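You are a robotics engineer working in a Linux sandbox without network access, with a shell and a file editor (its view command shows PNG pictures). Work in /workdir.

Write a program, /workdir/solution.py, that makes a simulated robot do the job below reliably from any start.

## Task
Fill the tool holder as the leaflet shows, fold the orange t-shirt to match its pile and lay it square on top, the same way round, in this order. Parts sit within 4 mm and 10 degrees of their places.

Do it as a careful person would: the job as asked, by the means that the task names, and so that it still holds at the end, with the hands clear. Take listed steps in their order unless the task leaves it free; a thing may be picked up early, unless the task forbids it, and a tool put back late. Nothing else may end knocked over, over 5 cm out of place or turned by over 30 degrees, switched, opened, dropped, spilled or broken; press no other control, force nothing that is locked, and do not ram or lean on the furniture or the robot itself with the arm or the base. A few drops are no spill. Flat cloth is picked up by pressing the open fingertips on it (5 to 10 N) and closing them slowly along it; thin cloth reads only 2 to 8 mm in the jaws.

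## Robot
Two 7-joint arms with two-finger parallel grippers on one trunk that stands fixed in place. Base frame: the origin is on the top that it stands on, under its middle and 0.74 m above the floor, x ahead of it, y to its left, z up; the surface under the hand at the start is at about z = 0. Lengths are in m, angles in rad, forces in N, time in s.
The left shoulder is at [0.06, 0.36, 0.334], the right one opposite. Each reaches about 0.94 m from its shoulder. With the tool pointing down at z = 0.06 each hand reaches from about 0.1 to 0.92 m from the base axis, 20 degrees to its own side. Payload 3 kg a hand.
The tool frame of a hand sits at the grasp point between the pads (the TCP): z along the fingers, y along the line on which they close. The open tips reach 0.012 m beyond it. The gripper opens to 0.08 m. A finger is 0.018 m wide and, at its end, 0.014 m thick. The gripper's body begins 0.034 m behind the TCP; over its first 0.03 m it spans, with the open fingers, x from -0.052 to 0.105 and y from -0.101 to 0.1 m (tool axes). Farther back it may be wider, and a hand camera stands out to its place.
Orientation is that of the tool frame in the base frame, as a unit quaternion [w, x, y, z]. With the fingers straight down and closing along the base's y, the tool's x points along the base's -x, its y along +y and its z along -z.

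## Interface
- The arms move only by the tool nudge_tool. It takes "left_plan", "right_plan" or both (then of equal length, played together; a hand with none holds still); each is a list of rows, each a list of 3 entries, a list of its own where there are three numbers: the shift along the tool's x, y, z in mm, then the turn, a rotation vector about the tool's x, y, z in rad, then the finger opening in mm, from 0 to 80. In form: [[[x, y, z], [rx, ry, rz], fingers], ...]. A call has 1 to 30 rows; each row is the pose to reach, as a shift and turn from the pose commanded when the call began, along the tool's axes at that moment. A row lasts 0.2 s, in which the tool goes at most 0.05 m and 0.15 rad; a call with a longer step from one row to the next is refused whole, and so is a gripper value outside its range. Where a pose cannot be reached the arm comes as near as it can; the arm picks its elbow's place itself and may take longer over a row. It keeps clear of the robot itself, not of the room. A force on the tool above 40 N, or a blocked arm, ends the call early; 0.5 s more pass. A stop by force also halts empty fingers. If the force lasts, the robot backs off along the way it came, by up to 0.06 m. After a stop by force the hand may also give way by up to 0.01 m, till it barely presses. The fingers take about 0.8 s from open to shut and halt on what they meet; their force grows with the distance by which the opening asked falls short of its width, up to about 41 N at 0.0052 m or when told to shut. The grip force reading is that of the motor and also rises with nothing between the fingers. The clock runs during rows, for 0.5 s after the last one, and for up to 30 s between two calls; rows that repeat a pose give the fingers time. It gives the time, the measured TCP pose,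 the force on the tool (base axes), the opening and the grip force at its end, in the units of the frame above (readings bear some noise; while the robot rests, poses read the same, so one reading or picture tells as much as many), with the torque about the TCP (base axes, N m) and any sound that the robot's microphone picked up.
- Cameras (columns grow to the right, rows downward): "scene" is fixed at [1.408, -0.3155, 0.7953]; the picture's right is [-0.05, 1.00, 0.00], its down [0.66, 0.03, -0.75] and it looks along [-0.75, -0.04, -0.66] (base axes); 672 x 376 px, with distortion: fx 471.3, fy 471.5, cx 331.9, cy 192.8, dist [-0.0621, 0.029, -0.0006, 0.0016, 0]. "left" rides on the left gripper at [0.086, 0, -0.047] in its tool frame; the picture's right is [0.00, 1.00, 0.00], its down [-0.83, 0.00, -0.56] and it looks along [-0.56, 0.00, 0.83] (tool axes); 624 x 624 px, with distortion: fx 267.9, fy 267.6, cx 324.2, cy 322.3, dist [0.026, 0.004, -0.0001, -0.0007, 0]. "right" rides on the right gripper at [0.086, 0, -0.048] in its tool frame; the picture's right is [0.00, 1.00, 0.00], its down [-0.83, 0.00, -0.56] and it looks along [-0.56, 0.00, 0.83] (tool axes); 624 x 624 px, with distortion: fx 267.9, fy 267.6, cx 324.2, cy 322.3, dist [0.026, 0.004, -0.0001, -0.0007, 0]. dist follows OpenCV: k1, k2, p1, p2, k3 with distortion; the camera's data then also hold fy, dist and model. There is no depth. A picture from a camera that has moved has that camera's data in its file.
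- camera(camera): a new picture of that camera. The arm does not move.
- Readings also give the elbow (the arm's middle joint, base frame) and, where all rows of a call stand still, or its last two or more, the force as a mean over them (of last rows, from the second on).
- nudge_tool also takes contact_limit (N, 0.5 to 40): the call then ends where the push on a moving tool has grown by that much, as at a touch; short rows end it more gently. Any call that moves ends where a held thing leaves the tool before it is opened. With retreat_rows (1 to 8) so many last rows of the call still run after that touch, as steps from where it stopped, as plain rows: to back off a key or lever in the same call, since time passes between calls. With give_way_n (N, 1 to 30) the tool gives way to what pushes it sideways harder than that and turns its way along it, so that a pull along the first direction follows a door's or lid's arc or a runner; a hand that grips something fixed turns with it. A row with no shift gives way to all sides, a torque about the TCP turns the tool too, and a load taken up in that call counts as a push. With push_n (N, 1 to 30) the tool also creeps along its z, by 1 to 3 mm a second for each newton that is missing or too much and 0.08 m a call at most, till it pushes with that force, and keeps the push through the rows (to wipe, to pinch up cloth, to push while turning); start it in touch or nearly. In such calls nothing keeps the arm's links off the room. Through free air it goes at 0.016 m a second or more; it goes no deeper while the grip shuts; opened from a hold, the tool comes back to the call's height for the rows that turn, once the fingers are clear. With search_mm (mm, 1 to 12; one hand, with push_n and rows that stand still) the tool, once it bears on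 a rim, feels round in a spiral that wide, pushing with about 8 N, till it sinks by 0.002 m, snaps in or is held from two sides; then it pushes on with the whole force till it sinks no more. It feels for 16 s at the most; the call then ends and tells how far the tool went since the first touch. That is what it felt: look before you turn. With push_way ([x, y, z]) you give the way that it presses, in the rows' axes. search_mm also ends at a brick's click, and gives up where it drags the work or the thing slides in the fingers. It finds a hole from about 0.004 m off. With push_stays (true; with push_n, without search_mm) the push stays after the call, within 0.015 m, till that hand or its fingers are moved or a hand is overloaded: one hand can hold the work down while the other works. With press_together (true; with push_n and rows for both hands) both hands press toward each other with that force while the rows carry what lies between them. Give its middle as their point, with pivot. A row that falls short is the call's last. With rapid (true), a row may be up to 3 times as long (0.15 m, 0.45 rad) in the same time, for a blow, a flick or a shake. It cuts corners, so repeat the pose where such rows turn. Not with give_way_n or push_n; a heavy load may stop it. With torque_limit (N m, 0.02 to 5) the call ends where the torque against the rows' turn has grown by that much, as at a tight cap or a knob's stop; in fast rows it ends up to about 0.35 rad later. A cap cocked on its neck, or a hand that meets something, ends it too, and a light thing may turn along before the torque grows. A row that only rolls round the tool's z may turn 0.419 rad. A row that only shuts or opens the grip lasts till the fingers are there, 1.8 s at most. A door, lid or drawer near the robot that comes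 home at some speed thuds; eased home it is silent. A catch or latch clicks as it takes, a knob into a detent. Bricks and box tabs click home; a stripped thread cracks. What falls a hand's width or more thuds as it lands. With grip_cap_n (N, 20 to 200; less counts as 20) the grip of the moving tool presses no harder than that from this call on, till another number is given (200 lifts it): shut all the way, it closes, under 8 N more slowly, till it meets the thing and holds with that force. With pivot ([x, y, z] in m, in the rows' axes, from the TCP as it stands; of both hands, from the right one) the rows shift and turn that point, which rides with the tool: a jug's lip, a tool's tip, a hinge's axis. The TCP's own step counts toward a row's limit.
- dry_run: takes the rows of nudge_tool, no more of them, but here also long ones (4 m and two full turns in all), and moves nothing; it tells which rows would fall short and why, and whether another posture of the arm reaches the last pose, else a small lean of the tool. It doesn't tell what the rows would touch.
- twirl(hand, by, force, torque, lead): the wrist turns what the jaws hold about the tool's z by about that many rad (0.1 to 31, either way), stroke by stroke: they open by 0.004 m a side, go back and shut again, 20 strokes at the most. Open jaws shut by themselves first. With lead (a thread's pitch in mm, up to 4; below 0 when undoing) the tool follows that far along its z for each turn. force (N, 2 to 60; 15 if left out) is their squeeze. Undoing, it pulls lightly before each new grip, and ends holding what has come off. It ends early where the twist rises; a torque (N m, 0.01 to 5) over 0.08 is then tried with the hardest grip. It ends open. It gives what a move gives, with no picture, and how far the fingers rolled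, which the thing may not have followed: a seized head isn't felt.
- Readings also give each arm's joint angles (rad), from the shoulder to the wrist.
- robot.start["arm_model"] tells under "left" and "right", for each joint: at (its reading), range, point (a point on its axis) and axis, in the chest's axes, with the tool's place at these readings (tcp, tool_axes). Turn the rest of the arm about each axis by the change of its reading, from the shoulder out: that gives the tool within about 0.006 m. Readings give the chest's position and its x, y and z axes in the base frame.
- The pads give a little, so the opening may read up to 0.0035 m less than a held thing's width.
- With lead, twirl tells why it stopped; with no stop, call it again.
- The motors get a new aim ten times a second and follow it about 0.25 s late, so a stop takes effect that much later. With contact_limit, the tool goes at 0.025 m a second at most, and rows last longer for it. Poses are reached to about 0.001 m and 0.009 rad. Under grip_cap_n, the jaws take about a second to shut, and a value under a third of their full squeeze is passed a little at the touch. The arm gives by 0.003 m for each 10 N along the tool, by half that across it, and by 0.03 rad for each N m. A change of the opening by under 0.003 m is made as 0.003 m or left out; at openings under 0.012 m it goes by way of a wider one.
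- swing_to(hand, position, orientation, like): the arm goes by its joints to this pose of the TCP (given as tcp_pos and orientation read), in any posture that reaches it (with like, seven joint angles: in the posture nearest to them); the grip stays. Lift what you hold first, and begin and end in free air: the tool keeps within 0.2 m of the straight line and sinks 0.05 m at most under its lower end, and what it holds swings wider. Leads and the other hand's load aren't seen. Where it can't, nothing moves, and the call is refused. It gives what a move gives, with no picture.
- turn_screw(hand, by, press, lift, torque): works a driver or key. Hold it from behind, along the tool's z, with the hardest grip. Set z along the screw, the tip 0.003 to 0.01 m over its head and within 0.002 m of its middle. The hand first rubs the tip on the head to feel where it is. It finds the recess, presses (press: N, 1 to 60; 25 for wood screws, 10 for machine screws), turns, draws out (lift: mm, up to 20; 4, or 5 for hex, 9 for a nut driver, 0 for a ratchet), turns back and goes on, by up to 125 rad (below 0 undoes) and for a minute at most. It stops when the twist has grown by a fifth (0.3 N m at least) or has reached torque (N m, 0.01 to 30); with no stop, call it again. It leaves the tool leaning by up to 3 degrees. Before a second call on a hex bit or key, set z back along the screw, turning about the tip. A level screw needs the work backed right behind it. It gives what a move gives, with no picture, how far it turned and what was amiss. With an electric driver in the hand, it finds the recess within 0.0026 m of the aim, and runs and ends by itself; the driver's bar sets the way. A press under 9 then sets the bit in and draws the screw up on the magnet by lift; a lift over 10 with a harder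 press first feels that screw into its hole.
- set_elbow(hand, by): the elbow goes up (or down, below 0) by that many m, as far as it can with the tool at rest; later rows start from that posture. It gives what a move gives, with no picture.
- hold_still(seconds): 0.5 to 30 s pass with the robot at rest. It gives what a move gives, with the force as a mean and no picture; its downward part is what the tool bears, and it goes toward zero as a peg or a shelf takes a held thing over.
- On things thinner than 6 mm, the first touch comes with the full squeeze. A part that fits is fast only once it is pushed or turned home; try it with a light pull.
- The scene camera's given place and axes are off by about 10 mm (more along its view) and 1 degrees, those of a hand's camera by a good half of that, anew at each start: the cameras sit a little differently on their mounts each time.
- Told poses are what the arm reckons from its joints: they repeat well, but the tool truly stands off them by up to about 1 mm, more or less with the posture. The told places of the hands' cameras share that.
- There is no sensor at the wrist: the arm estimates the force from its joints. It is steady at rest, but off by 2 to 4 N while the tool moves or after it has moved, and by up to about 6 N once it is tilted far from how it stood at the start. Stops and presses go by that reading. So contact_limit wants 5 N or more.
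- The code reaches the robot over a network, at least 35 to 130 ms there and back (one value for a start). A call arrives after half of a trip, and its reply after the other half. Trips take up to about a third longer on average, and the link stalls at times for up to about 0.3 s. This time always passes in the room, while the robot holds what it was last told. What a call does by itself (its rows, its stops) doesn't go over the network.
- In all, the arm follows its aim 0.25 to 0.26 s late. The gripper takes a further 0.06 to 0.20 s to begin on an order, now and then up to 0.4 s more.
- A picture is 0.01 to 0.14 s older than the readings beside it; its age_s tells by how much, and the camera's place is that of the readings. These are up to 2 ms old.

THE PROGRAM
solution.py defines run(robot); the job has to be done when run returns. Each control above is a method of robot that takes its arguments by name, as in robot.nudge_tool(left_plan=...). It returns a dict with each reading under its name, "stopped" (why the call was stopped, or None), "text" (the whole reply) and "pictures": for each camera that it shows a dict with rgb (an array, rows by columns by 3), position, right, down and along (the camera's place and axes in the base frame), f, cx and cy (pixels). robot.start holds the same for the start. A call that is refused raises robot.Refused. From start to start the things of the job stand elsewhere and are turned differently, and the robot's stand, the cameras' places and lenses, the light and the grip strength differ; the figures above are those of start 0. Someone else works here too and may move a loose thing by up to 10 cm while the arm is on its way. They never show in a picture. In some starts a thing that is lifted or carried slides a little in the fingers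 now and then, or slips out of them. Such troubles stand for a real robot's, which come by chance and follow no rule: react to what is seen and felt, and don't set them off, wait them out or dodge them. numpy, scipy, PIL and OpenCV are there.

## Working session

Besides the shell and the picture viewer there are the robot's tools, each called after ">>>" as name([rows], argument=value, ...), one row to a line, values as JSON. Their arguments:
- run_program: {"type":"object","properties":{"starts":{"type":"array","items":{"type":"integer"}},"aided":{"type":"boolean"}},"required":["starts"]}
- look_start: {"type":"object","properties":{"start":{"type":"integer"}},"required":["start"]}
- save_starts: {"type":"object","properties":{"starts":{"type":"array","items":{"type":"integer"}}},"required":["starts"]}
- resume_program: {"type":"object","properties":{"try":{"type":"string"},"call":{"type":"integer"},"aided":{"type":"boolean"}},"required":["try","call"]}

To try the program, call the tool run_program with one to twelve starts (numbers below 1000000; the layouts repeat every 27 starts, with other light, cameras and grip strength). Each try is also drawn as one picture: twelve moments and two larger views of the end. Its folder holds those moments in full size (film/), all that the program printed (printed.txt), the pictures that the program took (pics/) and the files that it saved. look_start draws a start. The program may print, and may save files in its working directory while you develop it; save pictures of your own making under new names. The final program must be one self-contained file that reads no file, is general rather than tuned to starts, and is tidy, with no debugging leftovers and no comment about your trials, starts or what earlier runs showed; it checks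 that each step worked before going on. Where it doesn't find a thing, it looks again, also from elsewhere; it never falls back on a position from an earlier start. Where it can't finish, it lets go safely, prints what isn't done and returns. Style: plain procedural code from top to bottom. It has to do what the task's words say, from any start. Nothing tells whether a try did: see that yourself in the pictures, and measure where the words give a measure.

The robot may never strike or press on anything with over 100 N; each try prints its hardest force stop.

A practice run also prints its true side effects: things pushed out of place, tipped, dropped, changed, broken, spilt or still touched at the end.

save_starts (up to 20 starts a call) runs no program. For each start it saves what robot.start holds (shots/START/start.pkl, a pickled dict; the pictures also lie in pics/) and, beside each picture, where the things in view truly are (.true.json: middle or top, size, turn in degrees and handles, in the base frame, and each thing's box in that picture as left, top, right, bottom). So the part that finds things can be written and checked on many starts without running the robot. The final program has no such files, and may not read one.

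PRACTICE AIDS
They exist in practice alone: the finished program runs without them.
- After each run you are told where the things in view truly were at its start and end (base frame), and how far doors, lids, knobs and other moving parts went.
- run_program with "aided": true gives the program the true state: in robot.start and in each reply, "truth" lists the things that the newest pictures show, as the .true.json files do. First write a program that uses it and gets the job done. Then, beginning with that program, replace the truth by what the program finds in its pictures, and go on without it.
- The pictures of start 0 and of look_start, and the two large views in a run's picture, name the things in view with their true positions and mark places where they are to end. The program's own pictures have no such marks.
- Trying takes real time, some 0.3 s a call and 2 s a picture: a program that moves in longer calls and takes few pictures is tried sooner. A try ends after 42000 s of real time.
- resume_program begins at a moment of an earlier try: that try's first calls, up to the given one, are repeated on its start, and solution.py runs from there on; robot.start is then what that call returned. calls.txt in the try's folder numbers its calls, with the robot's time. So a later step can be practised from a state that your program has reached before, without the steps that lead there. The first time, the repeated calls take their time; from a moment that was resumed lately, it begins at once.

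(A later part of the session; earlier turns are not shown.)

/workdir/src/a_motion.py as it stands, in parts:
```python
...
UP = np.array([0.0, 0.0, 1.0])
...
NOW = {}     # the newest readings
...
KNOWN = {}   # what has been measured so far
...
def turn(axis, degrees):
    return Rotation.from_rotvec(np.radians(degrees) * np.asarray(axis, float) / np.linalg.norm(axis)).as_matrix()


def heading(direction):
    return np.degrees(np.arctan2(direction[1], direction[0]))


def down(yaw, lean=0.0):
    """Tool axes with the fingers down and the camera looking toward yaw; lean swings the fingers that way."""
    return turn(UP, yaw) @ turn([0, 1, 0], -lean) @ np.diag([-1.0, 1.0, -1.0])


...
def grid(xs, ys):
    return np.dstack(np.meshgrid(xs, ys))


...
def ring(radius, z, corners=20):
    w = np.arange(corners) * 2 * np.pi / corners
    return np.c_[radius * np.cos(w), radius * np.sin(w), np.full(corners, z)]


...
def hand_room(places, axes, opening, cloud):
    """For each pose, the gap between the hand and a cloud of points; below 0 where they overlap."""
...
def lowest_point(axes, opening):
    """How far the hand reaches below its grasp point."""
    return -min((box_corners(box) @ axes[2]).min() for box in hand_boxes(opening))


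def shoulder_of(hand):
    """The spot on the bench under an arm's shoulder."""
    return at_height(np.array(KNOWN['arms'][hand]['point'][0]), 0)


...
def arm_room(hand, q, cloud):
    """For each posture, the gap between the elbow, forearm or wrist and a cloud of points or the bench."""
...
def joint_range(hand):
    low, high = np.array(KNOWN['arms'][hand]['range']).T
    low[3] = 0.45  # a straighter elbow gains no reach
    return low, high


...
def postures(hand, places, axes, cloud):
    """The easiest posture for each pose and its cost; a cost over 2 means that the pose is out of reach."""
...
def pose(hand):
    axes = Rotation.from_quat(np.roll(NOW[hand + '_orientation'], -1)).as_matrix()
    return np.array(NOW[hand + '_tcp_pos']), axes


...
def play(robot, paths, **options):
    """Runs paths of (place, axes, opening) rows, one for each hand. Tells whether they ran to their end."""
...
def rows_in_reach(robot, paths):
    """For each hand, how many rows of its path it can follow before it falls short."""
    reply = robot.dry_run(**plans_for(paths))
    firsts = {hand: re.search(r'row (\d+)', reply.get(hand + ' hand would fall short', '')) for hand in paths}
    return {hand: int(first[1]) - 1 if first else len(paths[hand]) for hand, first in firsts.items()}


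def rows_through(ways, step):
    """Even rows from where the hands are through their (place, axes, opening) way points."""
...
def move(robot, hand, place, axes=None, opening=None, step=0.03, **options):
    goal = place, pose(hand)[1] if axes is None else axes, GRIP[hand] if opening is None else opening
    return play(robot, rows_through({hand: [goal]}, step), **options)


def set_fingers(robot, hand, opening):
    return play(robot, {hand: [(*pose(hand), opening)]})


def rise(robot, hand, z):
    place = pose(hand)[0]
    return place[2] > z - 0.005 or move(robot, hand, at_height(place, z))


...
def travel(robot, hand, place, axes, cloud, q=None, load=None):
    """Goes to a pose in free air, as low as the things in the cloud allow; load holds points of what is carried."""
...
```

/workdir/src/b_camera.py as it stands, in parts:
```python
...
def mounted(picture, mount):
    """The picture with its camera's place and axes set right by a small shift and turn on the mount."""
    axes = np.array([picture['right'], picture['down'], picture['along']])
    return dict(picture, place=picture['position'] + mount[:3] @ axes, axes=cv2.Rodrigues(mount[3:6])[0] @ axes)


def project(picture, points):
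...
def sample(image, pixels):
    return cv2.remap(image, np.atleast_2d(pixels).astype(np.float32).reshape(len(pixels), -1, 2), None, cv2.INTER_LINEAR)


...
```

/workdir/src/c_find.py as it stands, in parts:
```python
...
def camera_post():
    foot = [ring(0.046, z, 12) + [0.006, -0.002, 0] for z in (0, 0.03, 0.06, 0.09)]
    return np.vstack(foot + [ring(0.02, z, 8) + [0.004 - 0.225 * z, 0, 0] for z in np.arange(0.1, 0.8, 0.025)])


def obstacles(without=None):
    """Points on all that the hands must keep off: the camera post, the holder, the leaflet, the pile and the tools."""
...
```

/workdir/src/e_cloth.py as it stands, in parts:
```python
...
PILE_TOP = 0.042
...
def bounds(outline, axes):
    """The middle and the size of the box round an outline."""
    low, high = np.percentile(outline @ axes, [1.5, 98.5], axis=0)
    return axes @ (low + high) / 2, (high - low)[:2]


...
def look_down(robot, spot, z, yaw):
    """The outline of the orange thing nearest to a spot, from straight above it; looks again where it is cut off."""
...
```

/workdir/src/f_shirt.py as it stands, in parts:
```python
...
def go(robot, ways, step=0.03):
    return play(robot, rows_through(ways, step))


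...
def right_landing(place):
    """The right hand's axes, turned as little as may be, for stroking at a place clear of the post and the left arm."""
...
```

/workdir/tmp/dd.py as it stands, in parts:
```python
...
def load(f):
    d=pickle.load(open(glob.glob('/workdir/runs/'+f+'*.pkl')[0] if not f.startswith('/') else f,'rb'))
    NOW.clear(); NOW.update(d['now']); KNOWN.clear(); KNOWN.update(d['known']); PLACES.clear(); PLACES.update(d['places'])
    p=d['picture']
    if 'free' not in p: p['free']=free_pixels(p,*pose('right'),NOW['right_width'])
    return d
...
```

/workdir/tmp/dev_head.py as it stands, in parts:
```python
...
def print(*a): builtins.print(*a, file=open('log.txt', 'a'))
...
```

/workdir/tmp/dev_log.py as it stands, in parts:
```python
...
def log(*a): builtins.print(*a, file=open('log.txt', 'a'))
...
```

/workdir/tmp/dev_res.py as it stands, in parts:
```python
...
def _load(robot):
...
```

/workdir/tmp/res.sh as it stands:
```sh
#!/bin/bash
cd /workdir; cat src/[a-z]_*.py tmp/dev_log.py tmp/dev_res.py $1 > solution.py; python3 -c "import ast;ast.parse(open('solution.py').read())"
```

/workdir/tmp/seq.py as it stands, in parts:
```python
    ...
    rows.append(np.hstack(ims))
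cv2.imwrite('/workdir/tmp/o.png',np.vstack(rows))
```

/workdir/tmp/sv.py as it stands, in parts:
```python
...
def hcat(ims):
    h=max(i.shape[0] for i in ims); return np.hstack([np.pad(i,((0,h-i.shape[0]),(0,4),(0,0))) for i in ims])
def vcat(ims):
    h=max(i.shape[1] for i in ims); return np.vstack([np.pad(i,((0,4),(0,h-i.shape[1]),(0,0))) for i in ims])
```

```bash
cd /workdir; cat tmp/dd.py; cat > tmp/side.py <<'E'
from sv import *
rows=[]
for r in sys.argv[1:]:
    for fa in sorted(glob.glob(f'/workdir/runs/{r}/side_*_a.pkl')):
        ims=[]
        for f,kind in ((fa,'a'),(fa[:-5]+'b.pkl','b')):
            try: p,(m,sq,size)=pickle.load(open(f,'rb'))
            except FileNotFoundError: continue
            g=grid(np.arange(-0.19,0.19,0.0004),np.arange(0.12,-0.05,-0.0004))
            loc=np.dstack([0*g[...,0]-0.07,g[...,0],g[...,1]]) if kind=='a' else np.dstack([g[...,0],0*g[...,0]+0.06,g[...,1]])
            im=sample(p['rgb'],project(p,m+loc@sq.T)); im=(255*(im/255.)**0.65).astype(np.uint8)
            for z in (0.04,0.05,0.06,0.07,0.08,0.09):
                y=int((0.12-z)/0.0004); im[y,::8]=(0,255,255); cv2.putText(im,'%.2f'%z,(2,y-2),0,0.4,(255,255,0))
            cv2.putText(im,r+' '+f.split('/')[-1],(5,18),0,0.6,(255,255,255),2); ims.append(im)
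        rows.append(hcat(ims))
cv2.imwrite('/workdir/tmp/o.png',vcat(rows)[...,::-1])
E
cd tmp; python3 side.py 068_start84 069_start101
```

```text
import sys,glob,pickle,time; sys.path.insert(0,'/workdir/tmp')
exec(''.join(open(f).read() for f in sorted(glob.glob('/workdir/src/[a-y]_*.py'))))
np.set_printoptions(linewidth=200,suppress=True,precision=4)
def load(f):
    d=pickle.load(open(glob.glob('/workdir/runs/'+f+'*.pkl')[0] if not f.startswith('/') else f,'rb'))
    NOW.clear(); NOW.update(d['now']); KNOWN.clear(); KNOWN.update(d['known']); PLACES.clear(); PLACES.update(d['places'])
    p=d['picture']
    if 'free' not in p: p['free']=free_pixels(p,*pose('right'),NOW['right_width'])
    return d
def true_thing(name): return next((t for t in NOW['truth'] if t['name']==name),None)
def save(f,im): cv2.imwrite(f,im[...,::-1])
```

View /workdir/tmp/o.png

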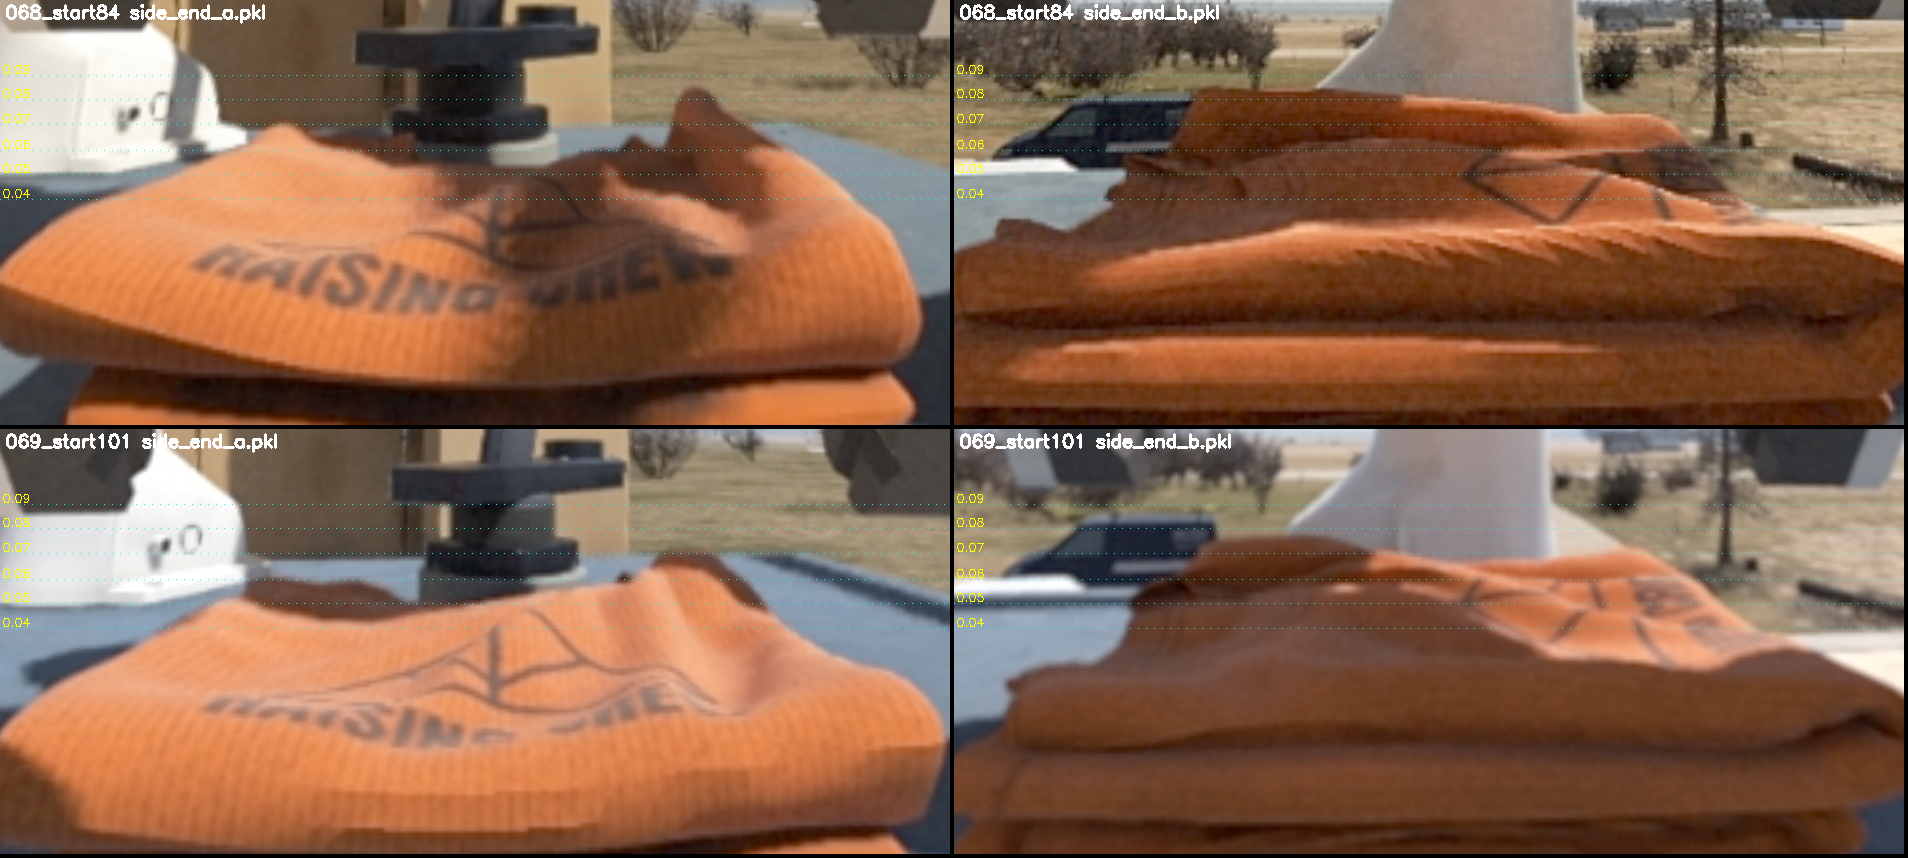

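```bash
cd /workdir; for r in 84 101 76 77 86; do grep -E "draw_onto_pile.*(pinch_edges:1109|land_on_pile)" runs/067_start$r/log.txt | sed -E 's/draw_onto_pile:[0-9]+>//' | cut -c1-200; echo; done; cd tmp; python3 - <<'E'
from sv import *
import re
for r in sorted(glob.glob('/workdir/runs/067_*')):
    k=pickle.load(open(sorted(glob.glob(r+'/state_*shirt.pkl'))[-1],'rb'))['known']
    m,sq,size=k['pile']; o,ax,out=k['_shirt']
    KNOWN.update(k)
    ls=[l for l in open(r+'/log.txt') if 'land_on_pile' in l]
    P=[np.array(eval(re.search(r'\| r (\[[^\]]*\])',l)[1])) for l in ls if '| r' in l]
    print(r[-3:], 'size',size, 'shirt',bounds(out,np.eye(3))[1],'room to base', round((shoulder_of('left')-m)@sq[:,1],3), 'land',(P[0]-m)@sq,'after',(P[1]-m)@sq, 'post', -m@sq)
E
```

```text
361 587.3 pinch_edges:1109 | l [0.3898, -0.0316, 0.0224] F[0.6, 0.4, 3.4] w0.0078 | r [0.2751, -0.1332, 0.0208] F[-2.4, 0.8, 5.3] w0.0083
363 592.8 land_on_pile:1300>go:1078 | l [0.2051, 0.2379, 0.0765] F[-1.7, -0.2, 3.9] w0.0075 | r [0.0836, 0.1415, 0.0722] F[0.2, 0.2, 1.4] w0.0078
365 595.7 land_on_pile:1301>stroke_out:1140 | l [0.2133, 0.2441, 0.1361] F[-2.5, 1.0, 1.3] w0.0746
366 597.7 land_on_pile:1302>move:211 | l [0.3832, 0.1834, 0.186] F[-1.7, -0.1, 2.3] w0.0746
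368 600.5 land_on_pile:1303>stroke_out:1140 | r [0.077, 0.1484, 0.132] F[-0.8, 1.0, 0.9] w0.0751
369 602.1 land_on_pile:1304>move:211 | r [0.185, 0.1041, 0.1825] F[-1.3, 0.5, -0.5] w0.0751

303 501.1 pinch_edges:1109 | l [0.4275, -0.0356, 0.0219] F[4.0, 0.5, 2.6] w0.0086 | r [0.3083, -0.1356, 0.0208] F[-1.6, 1.0, 1.6] w0.0081
305 506.7 land_on_pile:1300>go:1078 | l [0.23, 0.2309, 0.0748] F[0.6, -0.8, -1.7] w0.0082 | r [0.1126, 0.1321, 0.0732] F[0.9, 0.7, 0.5] w0.0078
307 509.6 land_on_pile:1301>stroke_out:1140 | l [0.2375, 0.237, 0.1338] F[2.3, -2.4, -1.6] w0.075
308 511.6 land_on_pile:1302>move:211 | l [0.409, 0.1791, 0.1828] F[-0.1, -0.7, -2.3] w0.075
310 514.5 land_on_pile:1303>stroke_out:1140 | r [0.1059, 0.1389, 0.1324] F[-0.8, 1.7, -0.8] w0.0746
311 516.1 land_on_pile:1304>move:211 | r [0.2138, 0.0958, 0.1833] F[0.7, 2.2, -2.6] w0.0746

398 624.4 pinch_edges:1109 | l [0.4269, 0.0644, 0.022] F[0.6, 2.9, 6.2] w0.0084 | r [0.3428, -0.0707, 0.0214] F[-0.7, 2.6, 3.1] w0.0087
400 629.4 land_on_pile:1300>go:1078 | l [0.1746, 0.2501, 0.0759] F[-2.0, 1.8, 3.1] w0.0081 | r [0.0856, 0.1189, 0.0757] F[1.9, -1.2, -0.6] w0.0081
402 633.0 land_on_pile:1301>stroke_out:1140 | l [0.1802, 0.2585, 0.1357] F[-2.9, 0.0, 0.1] w0.0753
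403 635.7 land_on_pile:1302>move:211 | l [0.3599, 0.2517, 0.1863] F[-3.2, 0.8, 2.4] w0.0753
405 638.5 land_on_pile:1303>stroke_out:1140 | r [0.0763, 0.1233, 0.1348] F[1.2, 1.3, -2.4] w0.0753
406 640.1 land_on_pile:1304>move:211 | r [0.1932, 0.1131, 0.1854] F[1.9, 0.4, -1.6] w0.0753

325 516.6 pinch_edges:1109 | l [0.4265, -0.0002, 0.0221] F[0.0, 4.8, 4.1] w0.0081 | r [0.3043, -0.1046, 0.0214] F[-2.1, 0.4, 3.0] w0.0084
327 522.1 land_on_pile:1300>go:1078 | l [0.2532, 0.2717, 0.0754] F[0.3, 1.9, 2.9] w0.0078 | r [0.1234, 0.1754, 0.0751] F[1.6, 0.4, -1.6] w0.0081
329 524.9 land_on_pile:1301>stroke_out:1140 | l [0.2603, 0.2769, 0.1353] F[-1.4, 1.9, 0.6] w0.0753
330 526.8 land_on_pile:1302>move:211 | l [0.4281, 0.2098, 0.185] F[-1.4, 2.6, 1.2] w0.0753
332 529.6 land_on_pile:1303>stroke_out:1140 | r [0.116, 0.1812, 0.135] F[1.1, 0.9, 0.2] w0.0753
333 531.2 land_on_pile:1304>move:211 | r [0.2218, 0.1328, 0.1845] F[1.6, 1.7, -1.2] w0.0753

320 519.0 pinch_edges:1109 | l [0.3658, -0.0394, 0.0222] F[-2.1, -0.7, 5.0] w0.0078 | r [0.2325, -0.1299, 0.0209] F[-1.1, 2.0, 2.9] w0.0086
322 524.5 land_on_pile:1300>go:1078 | l [0.2134, 0.2501, 0.0752] F[-2.3, -3.0, 0.2] w0.0075 | r [0.0763, 0.1669, 0.0754] F[1.9, -0.2, 0.3] w0.0083
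324 527.4 land_on_pile:1301>stroke_out:1140 | l [0.2222, 0.2548, 0.1356] F[-1.1, -1.1, 0.4] w0.0746
325 529.4 land_on_pile:1302>move:211 | l [0.3838, 0.1748, 0.1848] F[-2.5, -1.0, -0.2] w0.0746
329 537.0 land_on_pile:1303>stroke_out:1140 | r [0.0775, 0.1648, 0.1356] F[1.6, 1.3, -1.3] w0.0754
330 538.5 land_on_pile:1304>move:211 | r [0.1789, 0.1065, 0.1848] F[0.6, 2.1, -1.4] w0.0754

101 size [0.236  0.2111] shirt [0.2382 0.208 ] room to base 0.265 land [-0.0749  0.052   0.0732] after [-0.076   0.0615  0.1324] post [-0.2446  0.0158  0.    ]
t76 size [0.2353 0.2104] shirt [0.2396 0.2084] room to base 0.203 land [-0.0766  0.0416  0.0757] after [-0.0785  0.0517  0.1348] post [-0.2231  0.0416  0.    ]
t77 size [0.2324 0.2087] shirt [0.2391 0.21  ] room to base 0.241 land [-0.0775  0.0524  0.0751] after [-0.0804  0.0614  0.135 ] post [-0.2783 -0.0231  0.    ]
t78 size [0.2333 0.2085] shirt [0.2388 0.21  ] room to base 0.227 land [-0.0757  0.0547  0.0753] after [-0.0776  0.064   0.1354] post [-0.247   0.0205  0.    ]
t79 size [0.234  0.2086] shirt [0.2378 0.2079] room to base 0.298 land [-0.0744  0.0532  0.0731] after [-0.0758  0.063   0.1324] post [-0.2922  0.0924  0.    ]
t80 size [0.2363 0.213 ] shirt [0.2402 0.2158] room to base 0.213 land [-0.0748  0.0438  0.0723] after [-0.0782  0.0533  0.1321] post [-0.2182 -0.0846  0.    ]
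t81 size [0.2364 0.212 ] shirt [0.2388 0.2146] room to base 0.207 land [-0.0767  0.045   0.0766] after [-0.0769  0.0425  0.1357] post [-0.2966 -0.0035  0.    ]
t84 size [0.2336 0.2103] shirt [0.2356 0.2156] room to base 0.247 land [-0.075   0.0581  0.0722] after [-0.0762  0.0675  0.132 ] post [-0.2267 -0.0053  0.    ]
t86 size [0.2341 0.2094] shirt [0.2399 0.2128] room to base 0.231 land [-0.0763  0.0553  0.0754] after [-0.0763  0.0529  0.1356] post [-0.2249 -0.0524  0.    ]
t88 size [0.2342 0.2121] shirt [0.2376 0.2078] room to base 0.223 land [-0.0748  0.0526  0.0745] after [-0.0766  0.0623  0.1348] post [-0.2303 -0.0423  0.    ]
t91 size [0.2347 0.2108] shirt [0.2354 0.2074] room to base 0.216 land [-0.0747  0.0521  0.0729] after [-0.0756  0.0615  0.1331] post [-0.2217  0.0492  0.    ]
t94 size [0.2341 0.2104] shirt [0.2357 0.2064] room to base 0.264 land [-0.0732  0.0517  0.0725] after [-0.0746  0.0614  0.132 ] post [-0.269   0.0471  0.    ]
```

```bash
cd /workdir; cat >> tmp/dev_res.py <<'E'

def top_view(robot, tag):
    outline, p = look_down(robot, KNOWN['pile'][0], PILE_TOP, 0)
    pickle.dump((p, KNOWN['pile']), open(f'side_{tag}_c.pkl', 'wb'))

def views(robot, tag):
    m, sq, _ = KNOWN['pile']; h = heading(sq[:, 0])
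    rise(robot, 'right', 0.15)
    travel(robot, 'right', m + sq @ [0.05, -0.3, 0.25], down(h + 45), obstacles())
    set_fingers(robot, 'left', 80)
    travel(robot, 'left', m + sq @ [0.22, 0, 0.145], down(h + 180, 35), obstacles())
    time.sleep(0.3)
    p = robot.camera(camera='left')['pictures']['left']
    pickle.dump((mounted(p, np.zeros(6)), KNOWN['pile']), open(f'side_{tag}_a.pkl', 'wb'))
    top_view(robot, tag)
E
cat > tmp/side.py <<'E'
from sv import *
cells=[]
for r in sys.argv[1:]:
    for fa in sorted(glob.glob(f'/workdir/runs/{r}/side_*_a.pkl')):
        p,(m,sq,size)=pickle.load(open(fa,'rb'))
        g=grid(np.arange(-0.16,0.16,0.00068),np.arange(0.105,0.0,-0.00068))
        loc=np.dstack([0*g[...,0]-0.07,g[...,0],g[...,1]])
        im=sample(p['rgb'],project(p,m+loc@sq.T)); im=(255*(im/255.)**0.65).astype(np.uint8)
        for z in (0.05,0.06,0.07,0.08,0.09):
            y=int((0.105-z)/0.00068); im[y,::8]=(0,255,255); cv2.putText(im,'%.2f'%z,(2,y-2),0,0.35,(255,255,0))
        cv2.putText(im,fa.split('/')[-2]+' '+fa.split('/')[-1][5:-6],(45,15),0,0.55,(255,255,255),2); ims=[im]
        try:
            p,_=pickle.load(open(fa[:-5]+'c.pkl','rb'))
            g=grid(np.arange(-0.16,0.16,0.00068),np.arange(-0.15,0.15,0.00068))
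            loc=np.dstack([g[...,1],g[...,0],0*g[...,0]+0.055])
            im=sample(p['rgb'],project(p,m+loc@sq.T)); im=(255*(im/255.)**0.6).astype(np.uint8)
            for s in (-1,1):
                im[int((0.15+s*size[0]/2)/0.00068),::6]=(0,255,255); im[::6,int((0.16+s*size[1]/2)/0.00068)]=(0,255,255)
            im[::12,int(0.16/0.00068)]=(0,255,255)
            ims.append(im)
        except FileNotFoundError: pass
        cells.append(vcat(ims))
cv2.imwrite('/workdir/tmp/o.png',vcat([hcat(cells[i:i+4]) for i in range(0,len(cells),4)])[...,::-1])
E
cat > tmp/dev_x.py <<'E'

def brush(robot, x, y0, y1, z, lean, opening):
    middle, square, size = KNOWN['pile']
    hand = square @ down(90, lean)
    start = middle + square @ [x, y0, z + lowest_point(hand, opening)]
    set_fingers(robot, 'right', opening)
    travel(robot, 'right', start + 0.04 * UP, hand, obstacles())
    path = rows_through({'right': [(start, hand, opening), (start + (y1 - y0) * square[:, 1], hand, opening)]}, 0.008)
    n = rows_in_reach(robot, path)['right']; log('reach', n, len(path['right']))
    play(robot, {'right': path['right'][:n]})
    rise(robot, 'right', 0.13)

def run(robot):
    robot, shirt = _load(robot)
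    views(robot, '0')
    brush(robot, -0.06, 0.03, 0.115, 0.061, 20, 45)
    views(robot, '1')
    brush(robot, 0.04, 0.03, 0.115, 0.061, 20, 45)
    views(robot, '2')
    brush(robot, -0.06, 0.03, 0.115, 0.057, 20, 45)
    views(robot, '3')
E
bash tmp/res.sh tmp/dev_x.py
```

```text
(no output)
```

>>> resume_program(try="067_start84", call=374)

```text
start 84: the program crashed; ended at 636 s after 20 calls; force stops 0; side effects: none; picture: runs/070_start84/film.png
truly, at the start (base frame, m): chalk reel middle [0.875, -0.331, 0.016], turned 138.0 degrees; pocket tape middle [0.825, -0.422, 0.015], turned 147.0 degrees; plumb bob middle [0.768, -0.311, 0.013], turned 125.0 degrees; white crayon middle [0.749, -0.253, 0.009], turned 130.0 degrees; black crayon middle [0.645, -0.344, 0.009], turned 133.0 degrees; chalk flask middle [0.867, -0.498, 0.051], turned 106.0 degrees; orange t-shirt middle [0.418, -0.19, 0.002], its own corners (two of the hem, then the upper outer ends) [[0.473, 0.122, 0.002], [0.73, -0.136, 0.003], [0.522, -0.474, 0.003], [0.134, -0.086, 0.003]], the middle of its top edge [0.259, -0.349, 0.002], 100% lying open; tool holder leaflet middle [0.578, -0.757, 0.133], turned 131.0 degrees
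truly, at the end (base frame, m): chalk reel middle [0.765, -0.497, 0.053], turned 135.0 degrees; pocket tape middle [0.686, -0.418, 0.052], turned 47.0 degrees; plumb bob middle [0.666, -0.514, 0.049], turned 79.0 degrees; white crayon middle [0.738, -0.583, 0.064], turned 5.0 degrees; black crayon middle [0.705, -0.55, 0.064], turned -17.0 degrees; chalk flask middle [0.625, -0.471, 0.059], turned 36.0 degrees; orange t-shirt middle [0.178, 0.142, 0.053], its own corners (two of the hem, then the upper outer ends) [[0.102, 0.04, 0.048], [0.053, 0.108, 0.053], [0.142, 0.207, 0.051], [0.128, 0.159, 0.064]], the middle of its top edge [0.078, 0.086, 0.048], 28% lying open; folded orange t-shirt middle [0.178, 0.14, 0.031], turned 127.0 degrees; folded orange t-shirt middle [0.177, 0.144, 0.01], turned 124.0 degrees
Traceback (most recent call last):
  File "solution.py", line 1507, in run
    brush(robot, -0.06, 0.03, 0.115, 0.061, 20, 45)
    ~~~~~^^^^^^^^^^^^^^^^^^^^^^^^^^^^^^^^^^^^^^^^^^
  File "solution.py", line 1500, in brush
    n = rows_in_reach(robot, path)['right']; log('reach', n, len(path['right']))
        ~~~~~~~~~~~~~^^^^^^^^^^^^^
  File "solution.py", line 191, in rows_in_reach
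    reply = robot.dry_run(**plans_for(paths))
  File "solution.py", line 1408, in g
    try: r = f(**kw)
             ~^^^^^^
Refused: the rows must be a list of 1 to 30 entries
```

>>> resume_program(try="067_start101", call=316)

```text
start 101: the program crashed; ended at 550 s after 20 calls; force stops 0; side effects: none; picture: runs/071_start101/film.png
truly, at the start (base frame, m): chalk reel middle [0.899, -0.338, 0.016], turned 124.0 degrees; pocket tape middle [0.83, -0.418, 0.015], turned 136.0 degrees; plumb bob middle [0.756, -0.33, 0.013], turned 136.0 degrees; white crayon middle [0.718, -0.298, 0.009], turned 142.0 degrees; black crayon middle [0.655, -0.277, 0.009], turned 142.0 degrees; chalk flask middle [0.872, -0.481, 0.051], turned 133.0 degrees; orange t-shirt middle [0.418, -0.19, 0.002], its own corners (two of the hem, then the upper outer ends) [[0.473, 0.122, 0.002], [0.73, -0.136, 0.003], [0.522, -0.474, 0.003], [0.134, -0.086, 0.003]], the middle of its top edge [0.259, -0.349, 0.002], 100% lying open; tool holder leaflet middle [0.537, -0.767, 0.133], turned 140.0 degrees
truly, at the end (base frame, m): chalk reel middle [0.765, -0.497, 0.053], turned 135.0 degrees; pocket tape middle [0.685, -0.418, 0.052], turned 17.0 degrees; plumb bob middle [0.667, -0.515, 0.049], turned -42.0 degrees; white crayon middle [0.74, -0.584, 0.064], turned -3.0 degrees; black crayon middle [0.706, -0.551, 0.064], turned -11.0 degrees; chalk flask middle [0.626, -0.47, 0.059], turned 113.0 degrees; orange t-shirt middle [0.206, 0.139, 0.053], its own corners (two of the hem, then the upper outer ends) [[0.139, 0.042, 0.05], [0.107, 0.096, 0.053], [0.157, 0.185, 0.051], [0.153, 0.157, 0.06]], the middle of its top edge [0.109, 0.075, 0.049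], 27% lying open; folded orange t-shirt middle [0.202, 0.133, 0.031], turned 127.0 degrees; folded orange t-shirt middle [0.202, 0.137, 0.01], turned 125.0 degrees
Traceback (most recent call last):
  File "solution.py", line 1507, in run
    brush(robot, -0.06, 0.03, 0.115, 0.061, 20, 45)
    ~~~~~^^^^^^^^^^^^^^^^^^^^^^^^^^^^^^^^^^^^^^^^^^
  File "solution.py", line 1500, in brush
    n = rows_in_reach(robot, path)['right']; log('reach', n, len(path['right']))
        ~~~~~~~~~~~~~^^^^^^^^^^^^^
  File "solution.py", line 191, in rows_in_reach
    reply = robot.dry_run(**plans_for(paths))
  File "solution.py", line 1408, in g
    try: r = f(**kw)
             ~^^^^^^
Refused: the rows must be a list of 1 to 30 entries
```

```bash
cd /workdir/tmp; python3 side.py 070_* 071_*; python3 side.py $(ls ../runs | tail -2); grep -h "brush\|reach\|STOP" ../runs/070*/log.txt | cut -c1-150 | head -40
```

```text
15 633.5 brush:1497>set_fingers:215 | r [0.247, 0.1397, 0.3794] F[-0.2, -0.2, 0.0] w0.045
16 REFUSED swing_to brush:1498>travel:259>swing:226 it found no way there; nothing moved
17 635.4 brush:1498>travel:259>swing:226 | r [0.1934, 0.1768, 0.3117] F[0.2, 0.6, 0.6] w0.045
18 REFUSED swing_to brush:1498>travel:259>swing:226 it found no way there; nothing moved
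19 REFUSED swing_to brush:1498>travel:259>swing:226 it found no way there; nothing moved
20 REFUSED dry_run brush:1500>rows_in_reach:191 the rows must be a list of 1 to 30 entries
```

View /workdir/tmp/o.png

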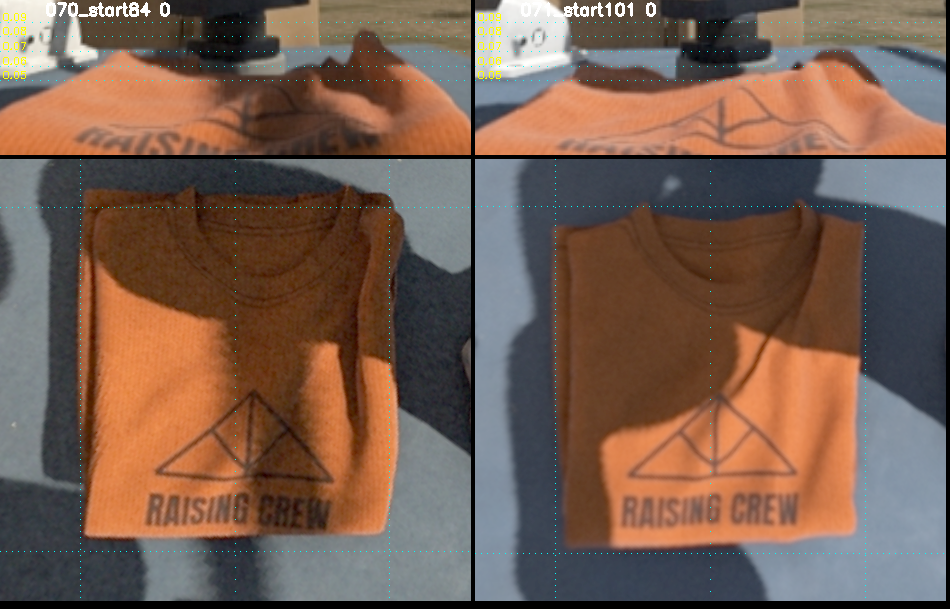

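```bash
cd /workdir/tmp; python3 - <<'E'
from sv import *
d=load('067_start84/26_look') if glob.glob('/workdir/runs/067_start84/26_look*') else load(sorted(glob.glob('/workdir/runs/067_start84/*look_down.pkl'))[-1])
print(joint_range('right'))
for r in ('84','101','76','80','81'):
    load(sorted(glob.glob(f'/workdir/runs/067_start{r}/*look_down.pkl'))[-1])
    m,sq,size=KNOWN['pile']
    base = shoulder_of('left') + np.vstack([ring(0.098, z, 60) for z in np.arange(0.08, 0.33, 0.01)])
    print(r, m, heading(sq[:,0]))
    for yaw,lean in ((90,20),(90,0),(70,20),(70,0),(50,0),(50,20),(-90,-20),(-90,0),(-110,-20),(-130,-10)):
        hand=sq@down(yaw,lean)
        P=np.array([m+sq@[-0.06,y,0.075] for y in (0.03,0.115)])
        q,c=postures('right',P,np.array([hand]*2),obstacles())
        print('  ',yaw,lean,c,q[0].round(2),'post',arm_room('right',q,camera_post()),hand_room(P,np.array([hand]*2),45,camera_post()),'base',hand_room(P,np.array([hand]*2),45,base)[1].round(3),(arm_room('right', q, shoulder_of('left')[None] + NOW['chest position']) - 0.132)[1].round(3))
E
```

```text
(array([-2.8623, -1.7279, -2.8623,  0.45  , -2.8623, -0.576 , -3.6477]), array([2.8623, 1.7279, 2.8623, 3.0369, 2.8623, 3.1241, 2.0769]))
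84 [0.1785 0.1399 0.    ] 36.75
   90 20 [0.0273 0.0178] [ 1.41  0.33  0.12  2.45  1.12  0.2  -1.78] post [0.0563 0.036 ] [0.017  0.0557] base 0.017 0.037
   90 0 [0.     0.0001] [ 1.47  0.33 -0.01  2.42  0.01  0.39 -0.75] post [0.0281 0.0398] [0.019  0.0588] base 0.002 -0.026
   70 20 [0.0273 0.054 ] [ 0.92  0.4   0.4   2.58 -0.4  -0.1  -0.19] post [0.0484 0.054 ] [0.0241 0.0505] base 0.02 0.037
   70 0 [0.0003 0.0005] [ 1.52  0.33 -0.05  2.42  0.04  0.39 -0.43] post [0.027  0.0404] [0.0288 0.0531] base 0.009 -0.026
   50 0 [0.0012 0.0017] [ 1.56  0.33 -0.09  2.42  0.07  0.39 -0.1 ] post [0.0259 0.0411] [0.038 0.045] base 0.014 -0.026
   50 20 [0.0055 0.0378] [ 1.43  0.36 -0.07  2.58 -0.49 -0.16  0.35] post [0.0451 0.0567] [0.038  0.0319] base 0.025 0.039
   -90 -20 [0.0281 0.0173] [ 1.55  0.33 -0.02  2.44  1.18  0.24  1.32] post [0.0596 0.0385] [0.017  0.0557] base -0.004 0.037
   -90 0 [0.1494 0.1083] [ 0.45  0.59  0.92  2.35 -0.9   0.6  -3.27] post [0.0761 0.0575] [0.019  0.0588] base -0.008 -0.026
   -110 -20 [0.0279 0.0297] [ 0.91  0.4   0.39  2.57 -0.5  -0.1  -3.24] post [0.0566 0.0328] [0.0241 0.0559] base -0.014 0.039
   -130 -10 [0.0149 0.0287] [ 1.11  0.34  0.27  2.51 -0.45  0.14 -2.86] post [0.0399 0.0269] [0.0543 0.091 ] base -0.01 0.01
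101 [0.2037 0.1364 0.    ] 37.5
   90 20 [0.0256 0.0178] [ 1.35  0.33  0.12  2.45  1.08  0.23 -1.82] post [0.078 0.055] [0.0335 0.0511] base 0.021 0.045
   90 0 [0. 0.] [ 1.41  0.33  0.    2.42 -0.    0.39 -0.81] post [0.047  0.0482] [0.0335 0.0511] base 0.011 -0.019
   70 20 [0.0355 0.016 ] [ 1.39  0.35  0.14  2.45  1.27  0.07 -1.62] post [0.0546 0.0252] [0.0276 0.0629] base 0.03 0.038
   70 0 [0.0002 0.0004] [ 1.45  0.33 -0.04  2.42  0.03  0.39 -0.49] post [0.0462 0.0484] [0.0281 0.0745] base 0.019 -0.019
   50 0 [0.001  0.0014] [ 1.5   0.33 -0.08  2.42  0.07  0.39 -0.16] post [0.0451 0.0487] [0.0643 0.0456] base 0.018 -0.019
   50 20 [0.0045 0.0076] [ 1.28  0.36  0.02  2.58 -0.47 -0.16  0.25] post [0.0616 0.0321] [0.0541 0.0353] base 0.029 0.036
   -90 -20 [0.0265 0.0181] [ 1.49  0.33 -0.02  2.44  1.15  0.27  1.28] post [0.081  0.0597] [0.0335 0.0511] base -0.003 0.047
   -90 0 [0.1531 0.1325] [ 2.44  0.6  -0.94  2.36  0.91  0.61  1.7 ] post [0.0245 0.0748] [0.0335 0.0511] base -0.014 -0.019
   -110 -20 [0.0392 0.0242] [ 0.77  0.42  0.46  2.55 -0.6  -0.07 -3.25] post [0.0834 0.0324] [0.0276 0.0629] base -0.01 0.04
   -130 -10 [0.0012 0.0147] [ 1.31  0.32  0.09  2.53 -0.04  0.12 -3.24] post [0.033 0.033] [0.0604 0.0907] base -0.014 0.016
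76 [0.1641 0.1568 0.    ] 54.25
   90 20 [0.02   0.0171] [ 1.39  0.32  0.1   2.44  0.96  0.32 -1.94] post [0.0621 0.034 ] [0.0173 0.0233] base 0.004 0.04
   90 0 [0.0001 0.0899] [ 1.45  0.33  0.03  2.43 -0.02  0.38 -1.02] post [0.022  0.0259] [0.019  0.0316] base -0.004 -0.004
   70 20 [0.0297 0.0823] [ 1.43  0.33  0.13  2.46  1.17  0.17 -1.76] post [0.0474 0.0369] [0.01   0.0395] base 0.026 0.042
   70 0 [0.     0.0773] [ 1.49  0.33 -0.01  2.43  0.01  0.38 -0.7 ] post [0.0207 0.0231] [0.019  0.0581] base 0.018 -0.004
   50 0 [0.005  0.0658] [ 1.28  0.33  0.17  2.43 -0.15  0.39 -0.23] post [0.0269 0.0206] [0.0338 0.0254] base 0.026 -0.004
   50 20 [0.0196 0.0446] [ 1.01  0.38  0.32  2.59 -0.43 -0.12 -0.08] post [0.0448 0.041 ] [0.0254 0.0254] base 0.035 0.036
   -90 -20 [0.021  0.0199] [ 1.53  0.33 -0.03  2.43  1.02  0.36  1.16] post [0.0649 0.0271] [0.0173 0.0233] base 0.004 0.04
   -90 0 [0.0902 0.25  ] [ 2.3   0.46 -0.73  2.39  0.68  0.49  1.62] post [0.0215 0.0499] [0.019  0.0316] base -0.004 -0.004
   -110 -20 [0.0302 0.0669] [ 1.57  0.33 -0.01  2.45  1.23  0.21  1.34] post [0.0505 0.0254] [0.01   0.0395] base 0.017 0.04
   -130 -10 [0.0246 0.0935] [ 1.01  0.35  0.38  2.52 -0.36  0.15 -3.25] post [0.0344 0.0283] [0.0304 0.0635] base -0.004 0.03
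80 [0.1591 0.1717 0.    ] 26.0
   90 20 [0.0226 0.0087] [ 1.52  0.41  0.08  2.35  1.04  0.13 -1.46] post [0.0439 0.0433] [0.0468 0.0843] base -0.014 -0.009
   90 0 [0.0002 0.0003] [ 1.55  0.41 -0.03  2.27  0.03  0.46 -0.53] post [0.0373 0.0623] [0.0549 0.0928] base -0.035 -0.075
   70 20 [0.0074 0.0015] [ 1.25  0.43  0.16  2.45 -0.42 -0.07  0.13] post [0.0239 0.0318] [0.0439 0.0714] base -0.014 -0.004
   70 0 [0.0009 0.0011] [ 1.59  0.41 -0.07  2.27  0.07  0.46 -0.21] post [0.0372 0.0589] [0.0467 0.0885] base -0.033 -0.075
   50 0 [0.0022 0.0026] [ 1.64  0.42 -0.11  2.27  0.1   0.46  0.11] post [0.0372 0.0756] [0.0357 0.1004] base -0.034 -0.075
   50 20 [0.0118 0.005 ] [ 1.64  0.42 -0.2   2.44 -0.54 -0.07  0.68] post [0.0215 0.0211] [0.0218 0.0826] base -0.014 -0.005
   -90 -20 [0.0229 0.0463] [1.54 0.41 0.06 2.35 1.06 0.14 1.68] post [0.043  0.0509] [0.0468 0.0843] base -0.006 -0.009
   -90 0 [0.0618 0.045 ] [ 0.87  0.51  0.6   2.25 -0.57  0.54 -3.26] post [0.0554 0.0846] [0.0549 0.1121] base -0.035 -0.075
   -110 -20 [0.0178 0.0011] [ 1.16  0.45  0.2   2.41 -0.77 -0.05 -2.71] post [0.0527 0.0243] [0.0542 0.086 ] base -0.005 -0.004
   -130 -10 [0.0099 0.0004] [ 1.26  0.41  0.2   2.36 -0.45  0.22 -2.6 ] post [0.0275 0.0481] [0.0885 0.1526] base -0.013 -0.041
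81 [0.2063 0.2131 0.    ] 45.25
   90 20 [0.0144 0.0106] [ 1.38  0.45  0.06  2.24  0.83  0.35 -1.71] post [0.1064 0.0798] [0.0873 0.0873] base -0.013 -0.011
   90 0 [0. 0.] [ 1.4   0.46  0.02  2.19 -0.01  0.5  -0.93] post [0.0856 0.084 ] [0.0873 0.0914] base -0.036 -0.076
   70 20 [0.018  0.0089] [ 1.44  0.45  0.05  2.28  0.94  0.19 -1.44] post [0.0851 0.062 ] [0.0665 0.098 ] base -0.015 -0.005
   70 0 [0.0001 0.0002] [ 1.45  0.46 -0.02  2.18  0.02  0.5  -0.61] post [0.0854 0.081 ] [0.0695 0.1116] base -0.034 -0.076
   50 0 [0.0007 0.001 ] [ 1.49  0.46 -0.06  2.18  0.06  0.5  -0.28] post [0.0853 0.0769] [0.0931 0.0896] base -0.034 -0.076
   50 20 [0.008  0.0017] [ 1.22  0.46  0.22  2.38  0.22 -0.03 -0.49] post [0.0443 0.047 ] [0.083  0.0801] base -0.014 -0.004
   -90 -20 [0.0165 0.0104] [1.22 0.45 0.21 2.26 0.7  0.3  1.52] post [0.1092 0.0757] [0.0873 0.0873] base -0.01 -0.011
   -90 0 [0.1032 0.2467] [ 2.21  0.65 -0.76  2.14  0.76  0.65  1.7 ] post [0.0309 0.1179] [0.0873 0.0914] base -0.036 -0.076
   -110 -20 [0.0189 0.0552] [1.48 0.45 0.01 2.27 0.97 0.2  1.68] post [0.0829 0.073 ] [0.0665 0.098 ] base -0.004 -0.005
   -130 -10 [0.0095 0.0011] [ 1.14  0.46  0.24  2.29 -0.21  0.24 -3.25] post [0.0706 0.0671] [0.0919 0.1343] base -0.012 -0.041
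```

```bash
cd /workdir; cat > tmp/dev_x.py <<'E'

def brush(robot, x, y0, y1, z, opening):
    middle, square, size = KNOWN['pile']
    set_fingers(robot, 'right', opening)
    travel(robot, 'right', middle + square @ [x, -0.22, 0.12], square @ down(8, -8), obstacles())
    go(robot, {'right': [(middle + square @ [x, -0.04, 0.11], square @ turn(UP, 14) @ turn([1, 0, 0], 10) @ down(0, -10), opening)]})
    hand = right_landing(middle + square @ [x, y1 - 0.038, 0.075])
    start = middle + square @ [x, y0, z + lowest_point(hand, opening)]
    go(robot, {'right': [(start + 0.025 * UP, hand, opening), (start, hand, opening)]}, 0.015)
    path = rows_through({'right': [(start + (y1 - y0) * square[:, 1], hand, opening)]}, 0.008)
    n = rows_in_reach(robot, path)['right']; log('reach', n, len(path['right']))
    play(robot, {'right': path['right'][:n]})
    rise(robot, 'right', 0.125)
    move(robot, 'right', pose('right')[0] + square @ [0.06, -0.1, 0.05])

def run(robot):
    robot, shirt = _load(robot)
    brush(robot, -0.07, 0.04, 0.115, 0.061, 0)
    views(robot, '1')
    brush(robot, 0.0, 0.04, 0.115, 0.061, 0)
    views(robot, '2')
    brush(robot, -0.07, 0.04, 0.115, 0.057, 0)
    views(robot, '3')
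E
bash tmp/res.sh tmp/dev_x.py
```

```text
(no output)
```

>>> resume_program(try="067_start84", call=374)

```text
start 84: the program ran to its end; ended at 718 s after 69 calls; force stops 0; side effects: none; picture: runs/072_start84/film.png
truly, at the start (base frame, m): chalk reel middle [0.875, -0.331, 0.016], turned 138.0 degrees; pocket tape middle [0.825, -0.422, 0.015], turned 147.0 degrees; plumb bob middle [0.768, -0.311, 0.013], turned 125.0 degrees; white crayon middle [0.749, -0.253, 0.009], turned 130.0 degrees; black crayon middle [0.645, -0.344, 0.009], turned 133.0 degrees; chalk flask middle [0.867, -0.498, 0.051], turned 106.0 degrees; orange t-shirt middle [0.418, -0.19, 0.002], its own corners (two of the hem, then the upper outer ends) [[0.473, 0.122, 0.002], [0.73, -0.136, 0.003], [0.522, -0.474, 0.003], [0.134, -0.086, 0.003]], the middle of its top edge [0.259, -0.349, 0.002], 100% lying open; tool holder leaflet middle [0.578, -0.757, 0.133], turned 131.0 degrees
truly, at the end (base frame, m): chalk reel middle [0.765, -0.497, 0.053], turned 135.0 degrees; pocket tape middle [0.686, -0.418, 0.052], turned 47.0 degrees; plumb bob middle [0.666, -0.514, 0.049], turned 79.0 degrees; white crayon middle [0.738, -0.583, 0.064], turned 5.0 degrees; black crayon middle [0.705, -0.55, 0.064], turned -17.0 degrees; chalk flask middle [0.625, -0.471, 0.059], turned 36.0 degrees; orange t-shirt middle [0.177, 0.144, 0.052], its own corners (two of the hem, then the upper outer ends) [[0.102, 0.04, 0.048], [0.048, 0.114, 0.053], [0.142, 0.208, 0.051], [0.127, 0.16, 0.063]], the middle of its top edge [0.075, 0.09, 0.048], 29% lying open; folded orange t-shirt middle [0.178, 0.14, 0.031], turned 127.0 degrees; folded orange t-shirt middle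 [0.177, 0.144, 0.01], turned 124.0 degrees
```

>>> resume_program(try="067_start101", call=316)

```text
start 101: the program ran to its end; ended at 634 s after 69 calls; force stops 0; side effects: none; picture: runs/073_start101/film.png
truly, at the start (base frame, m): chalk reel middle [0.899, -0.338, 0.016], turned 124.0 degrees; pocket tape middle [0.83, -0.418, 0.015], turned 136.0 degrees; plumb bob middle [0.756, -0.33, 0.013], turned 136.0 degrees; white crayon middle [0.718, -0.298, 0.009], turned 142.0 degrees; black crayon middle [0.655, -0.277, 0.009], turned 142.0 degrees; chalk flask middle [0.872, -0.481, 0.051], turned 133.0 degrees; orange t-shirt middle [0.418, -0.19, 0.002], its own corners (two of the hem, then the upper outer ends) [[0.473, 0.122, 0.002], [0.73, -0.136, 0.003], [0.522, -0.474, 0.003], [0.134, -0.086, 0.003]], the middle of its top edge [0.259, -0.349, 0.002], 100% lying open; tool holder leaflet middle [0.537, -0.767, 0.133], turned 140.0 degrees
truly, at the end (base frame, m): chalk reel middle [0.765, -0.497, 0.053], turned 135.0 degrees; pocket tape middle [0.685, -0.418, 0.052], turned 17.0 degrees; plumb bob middle [0.667, -0.515, 0.049], turned -42.0 degrees; white crayon middle [0.74, -0.584, 0.064], turned -3.0 degrees; black crayon middle [0.706, -0.551, 0.064], turned -11.0 degrees; chalk flask middle [0.626, -0.47, 0.059], turned 113.0 degrees; orange t-shirt middle [0.202, 0.142, 0.053], its own corners (two of the hem, then the upper outer ends) [[0.139, 0.042, 0.05], [0.103, 0.099, 0.054], [0.157, 0.185, 0.051], [0.151, 0.16, 0.061]], the middle of its top edge [0.092, 0.091, 0.05], 28% lying open; folded orange t-shirt middle [0.202, 0.133, 0.031], turned 127.0 degrees; folded orange t-shirt middle [0.202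, 0.137, 0.01], turned 125.0 degrees
```

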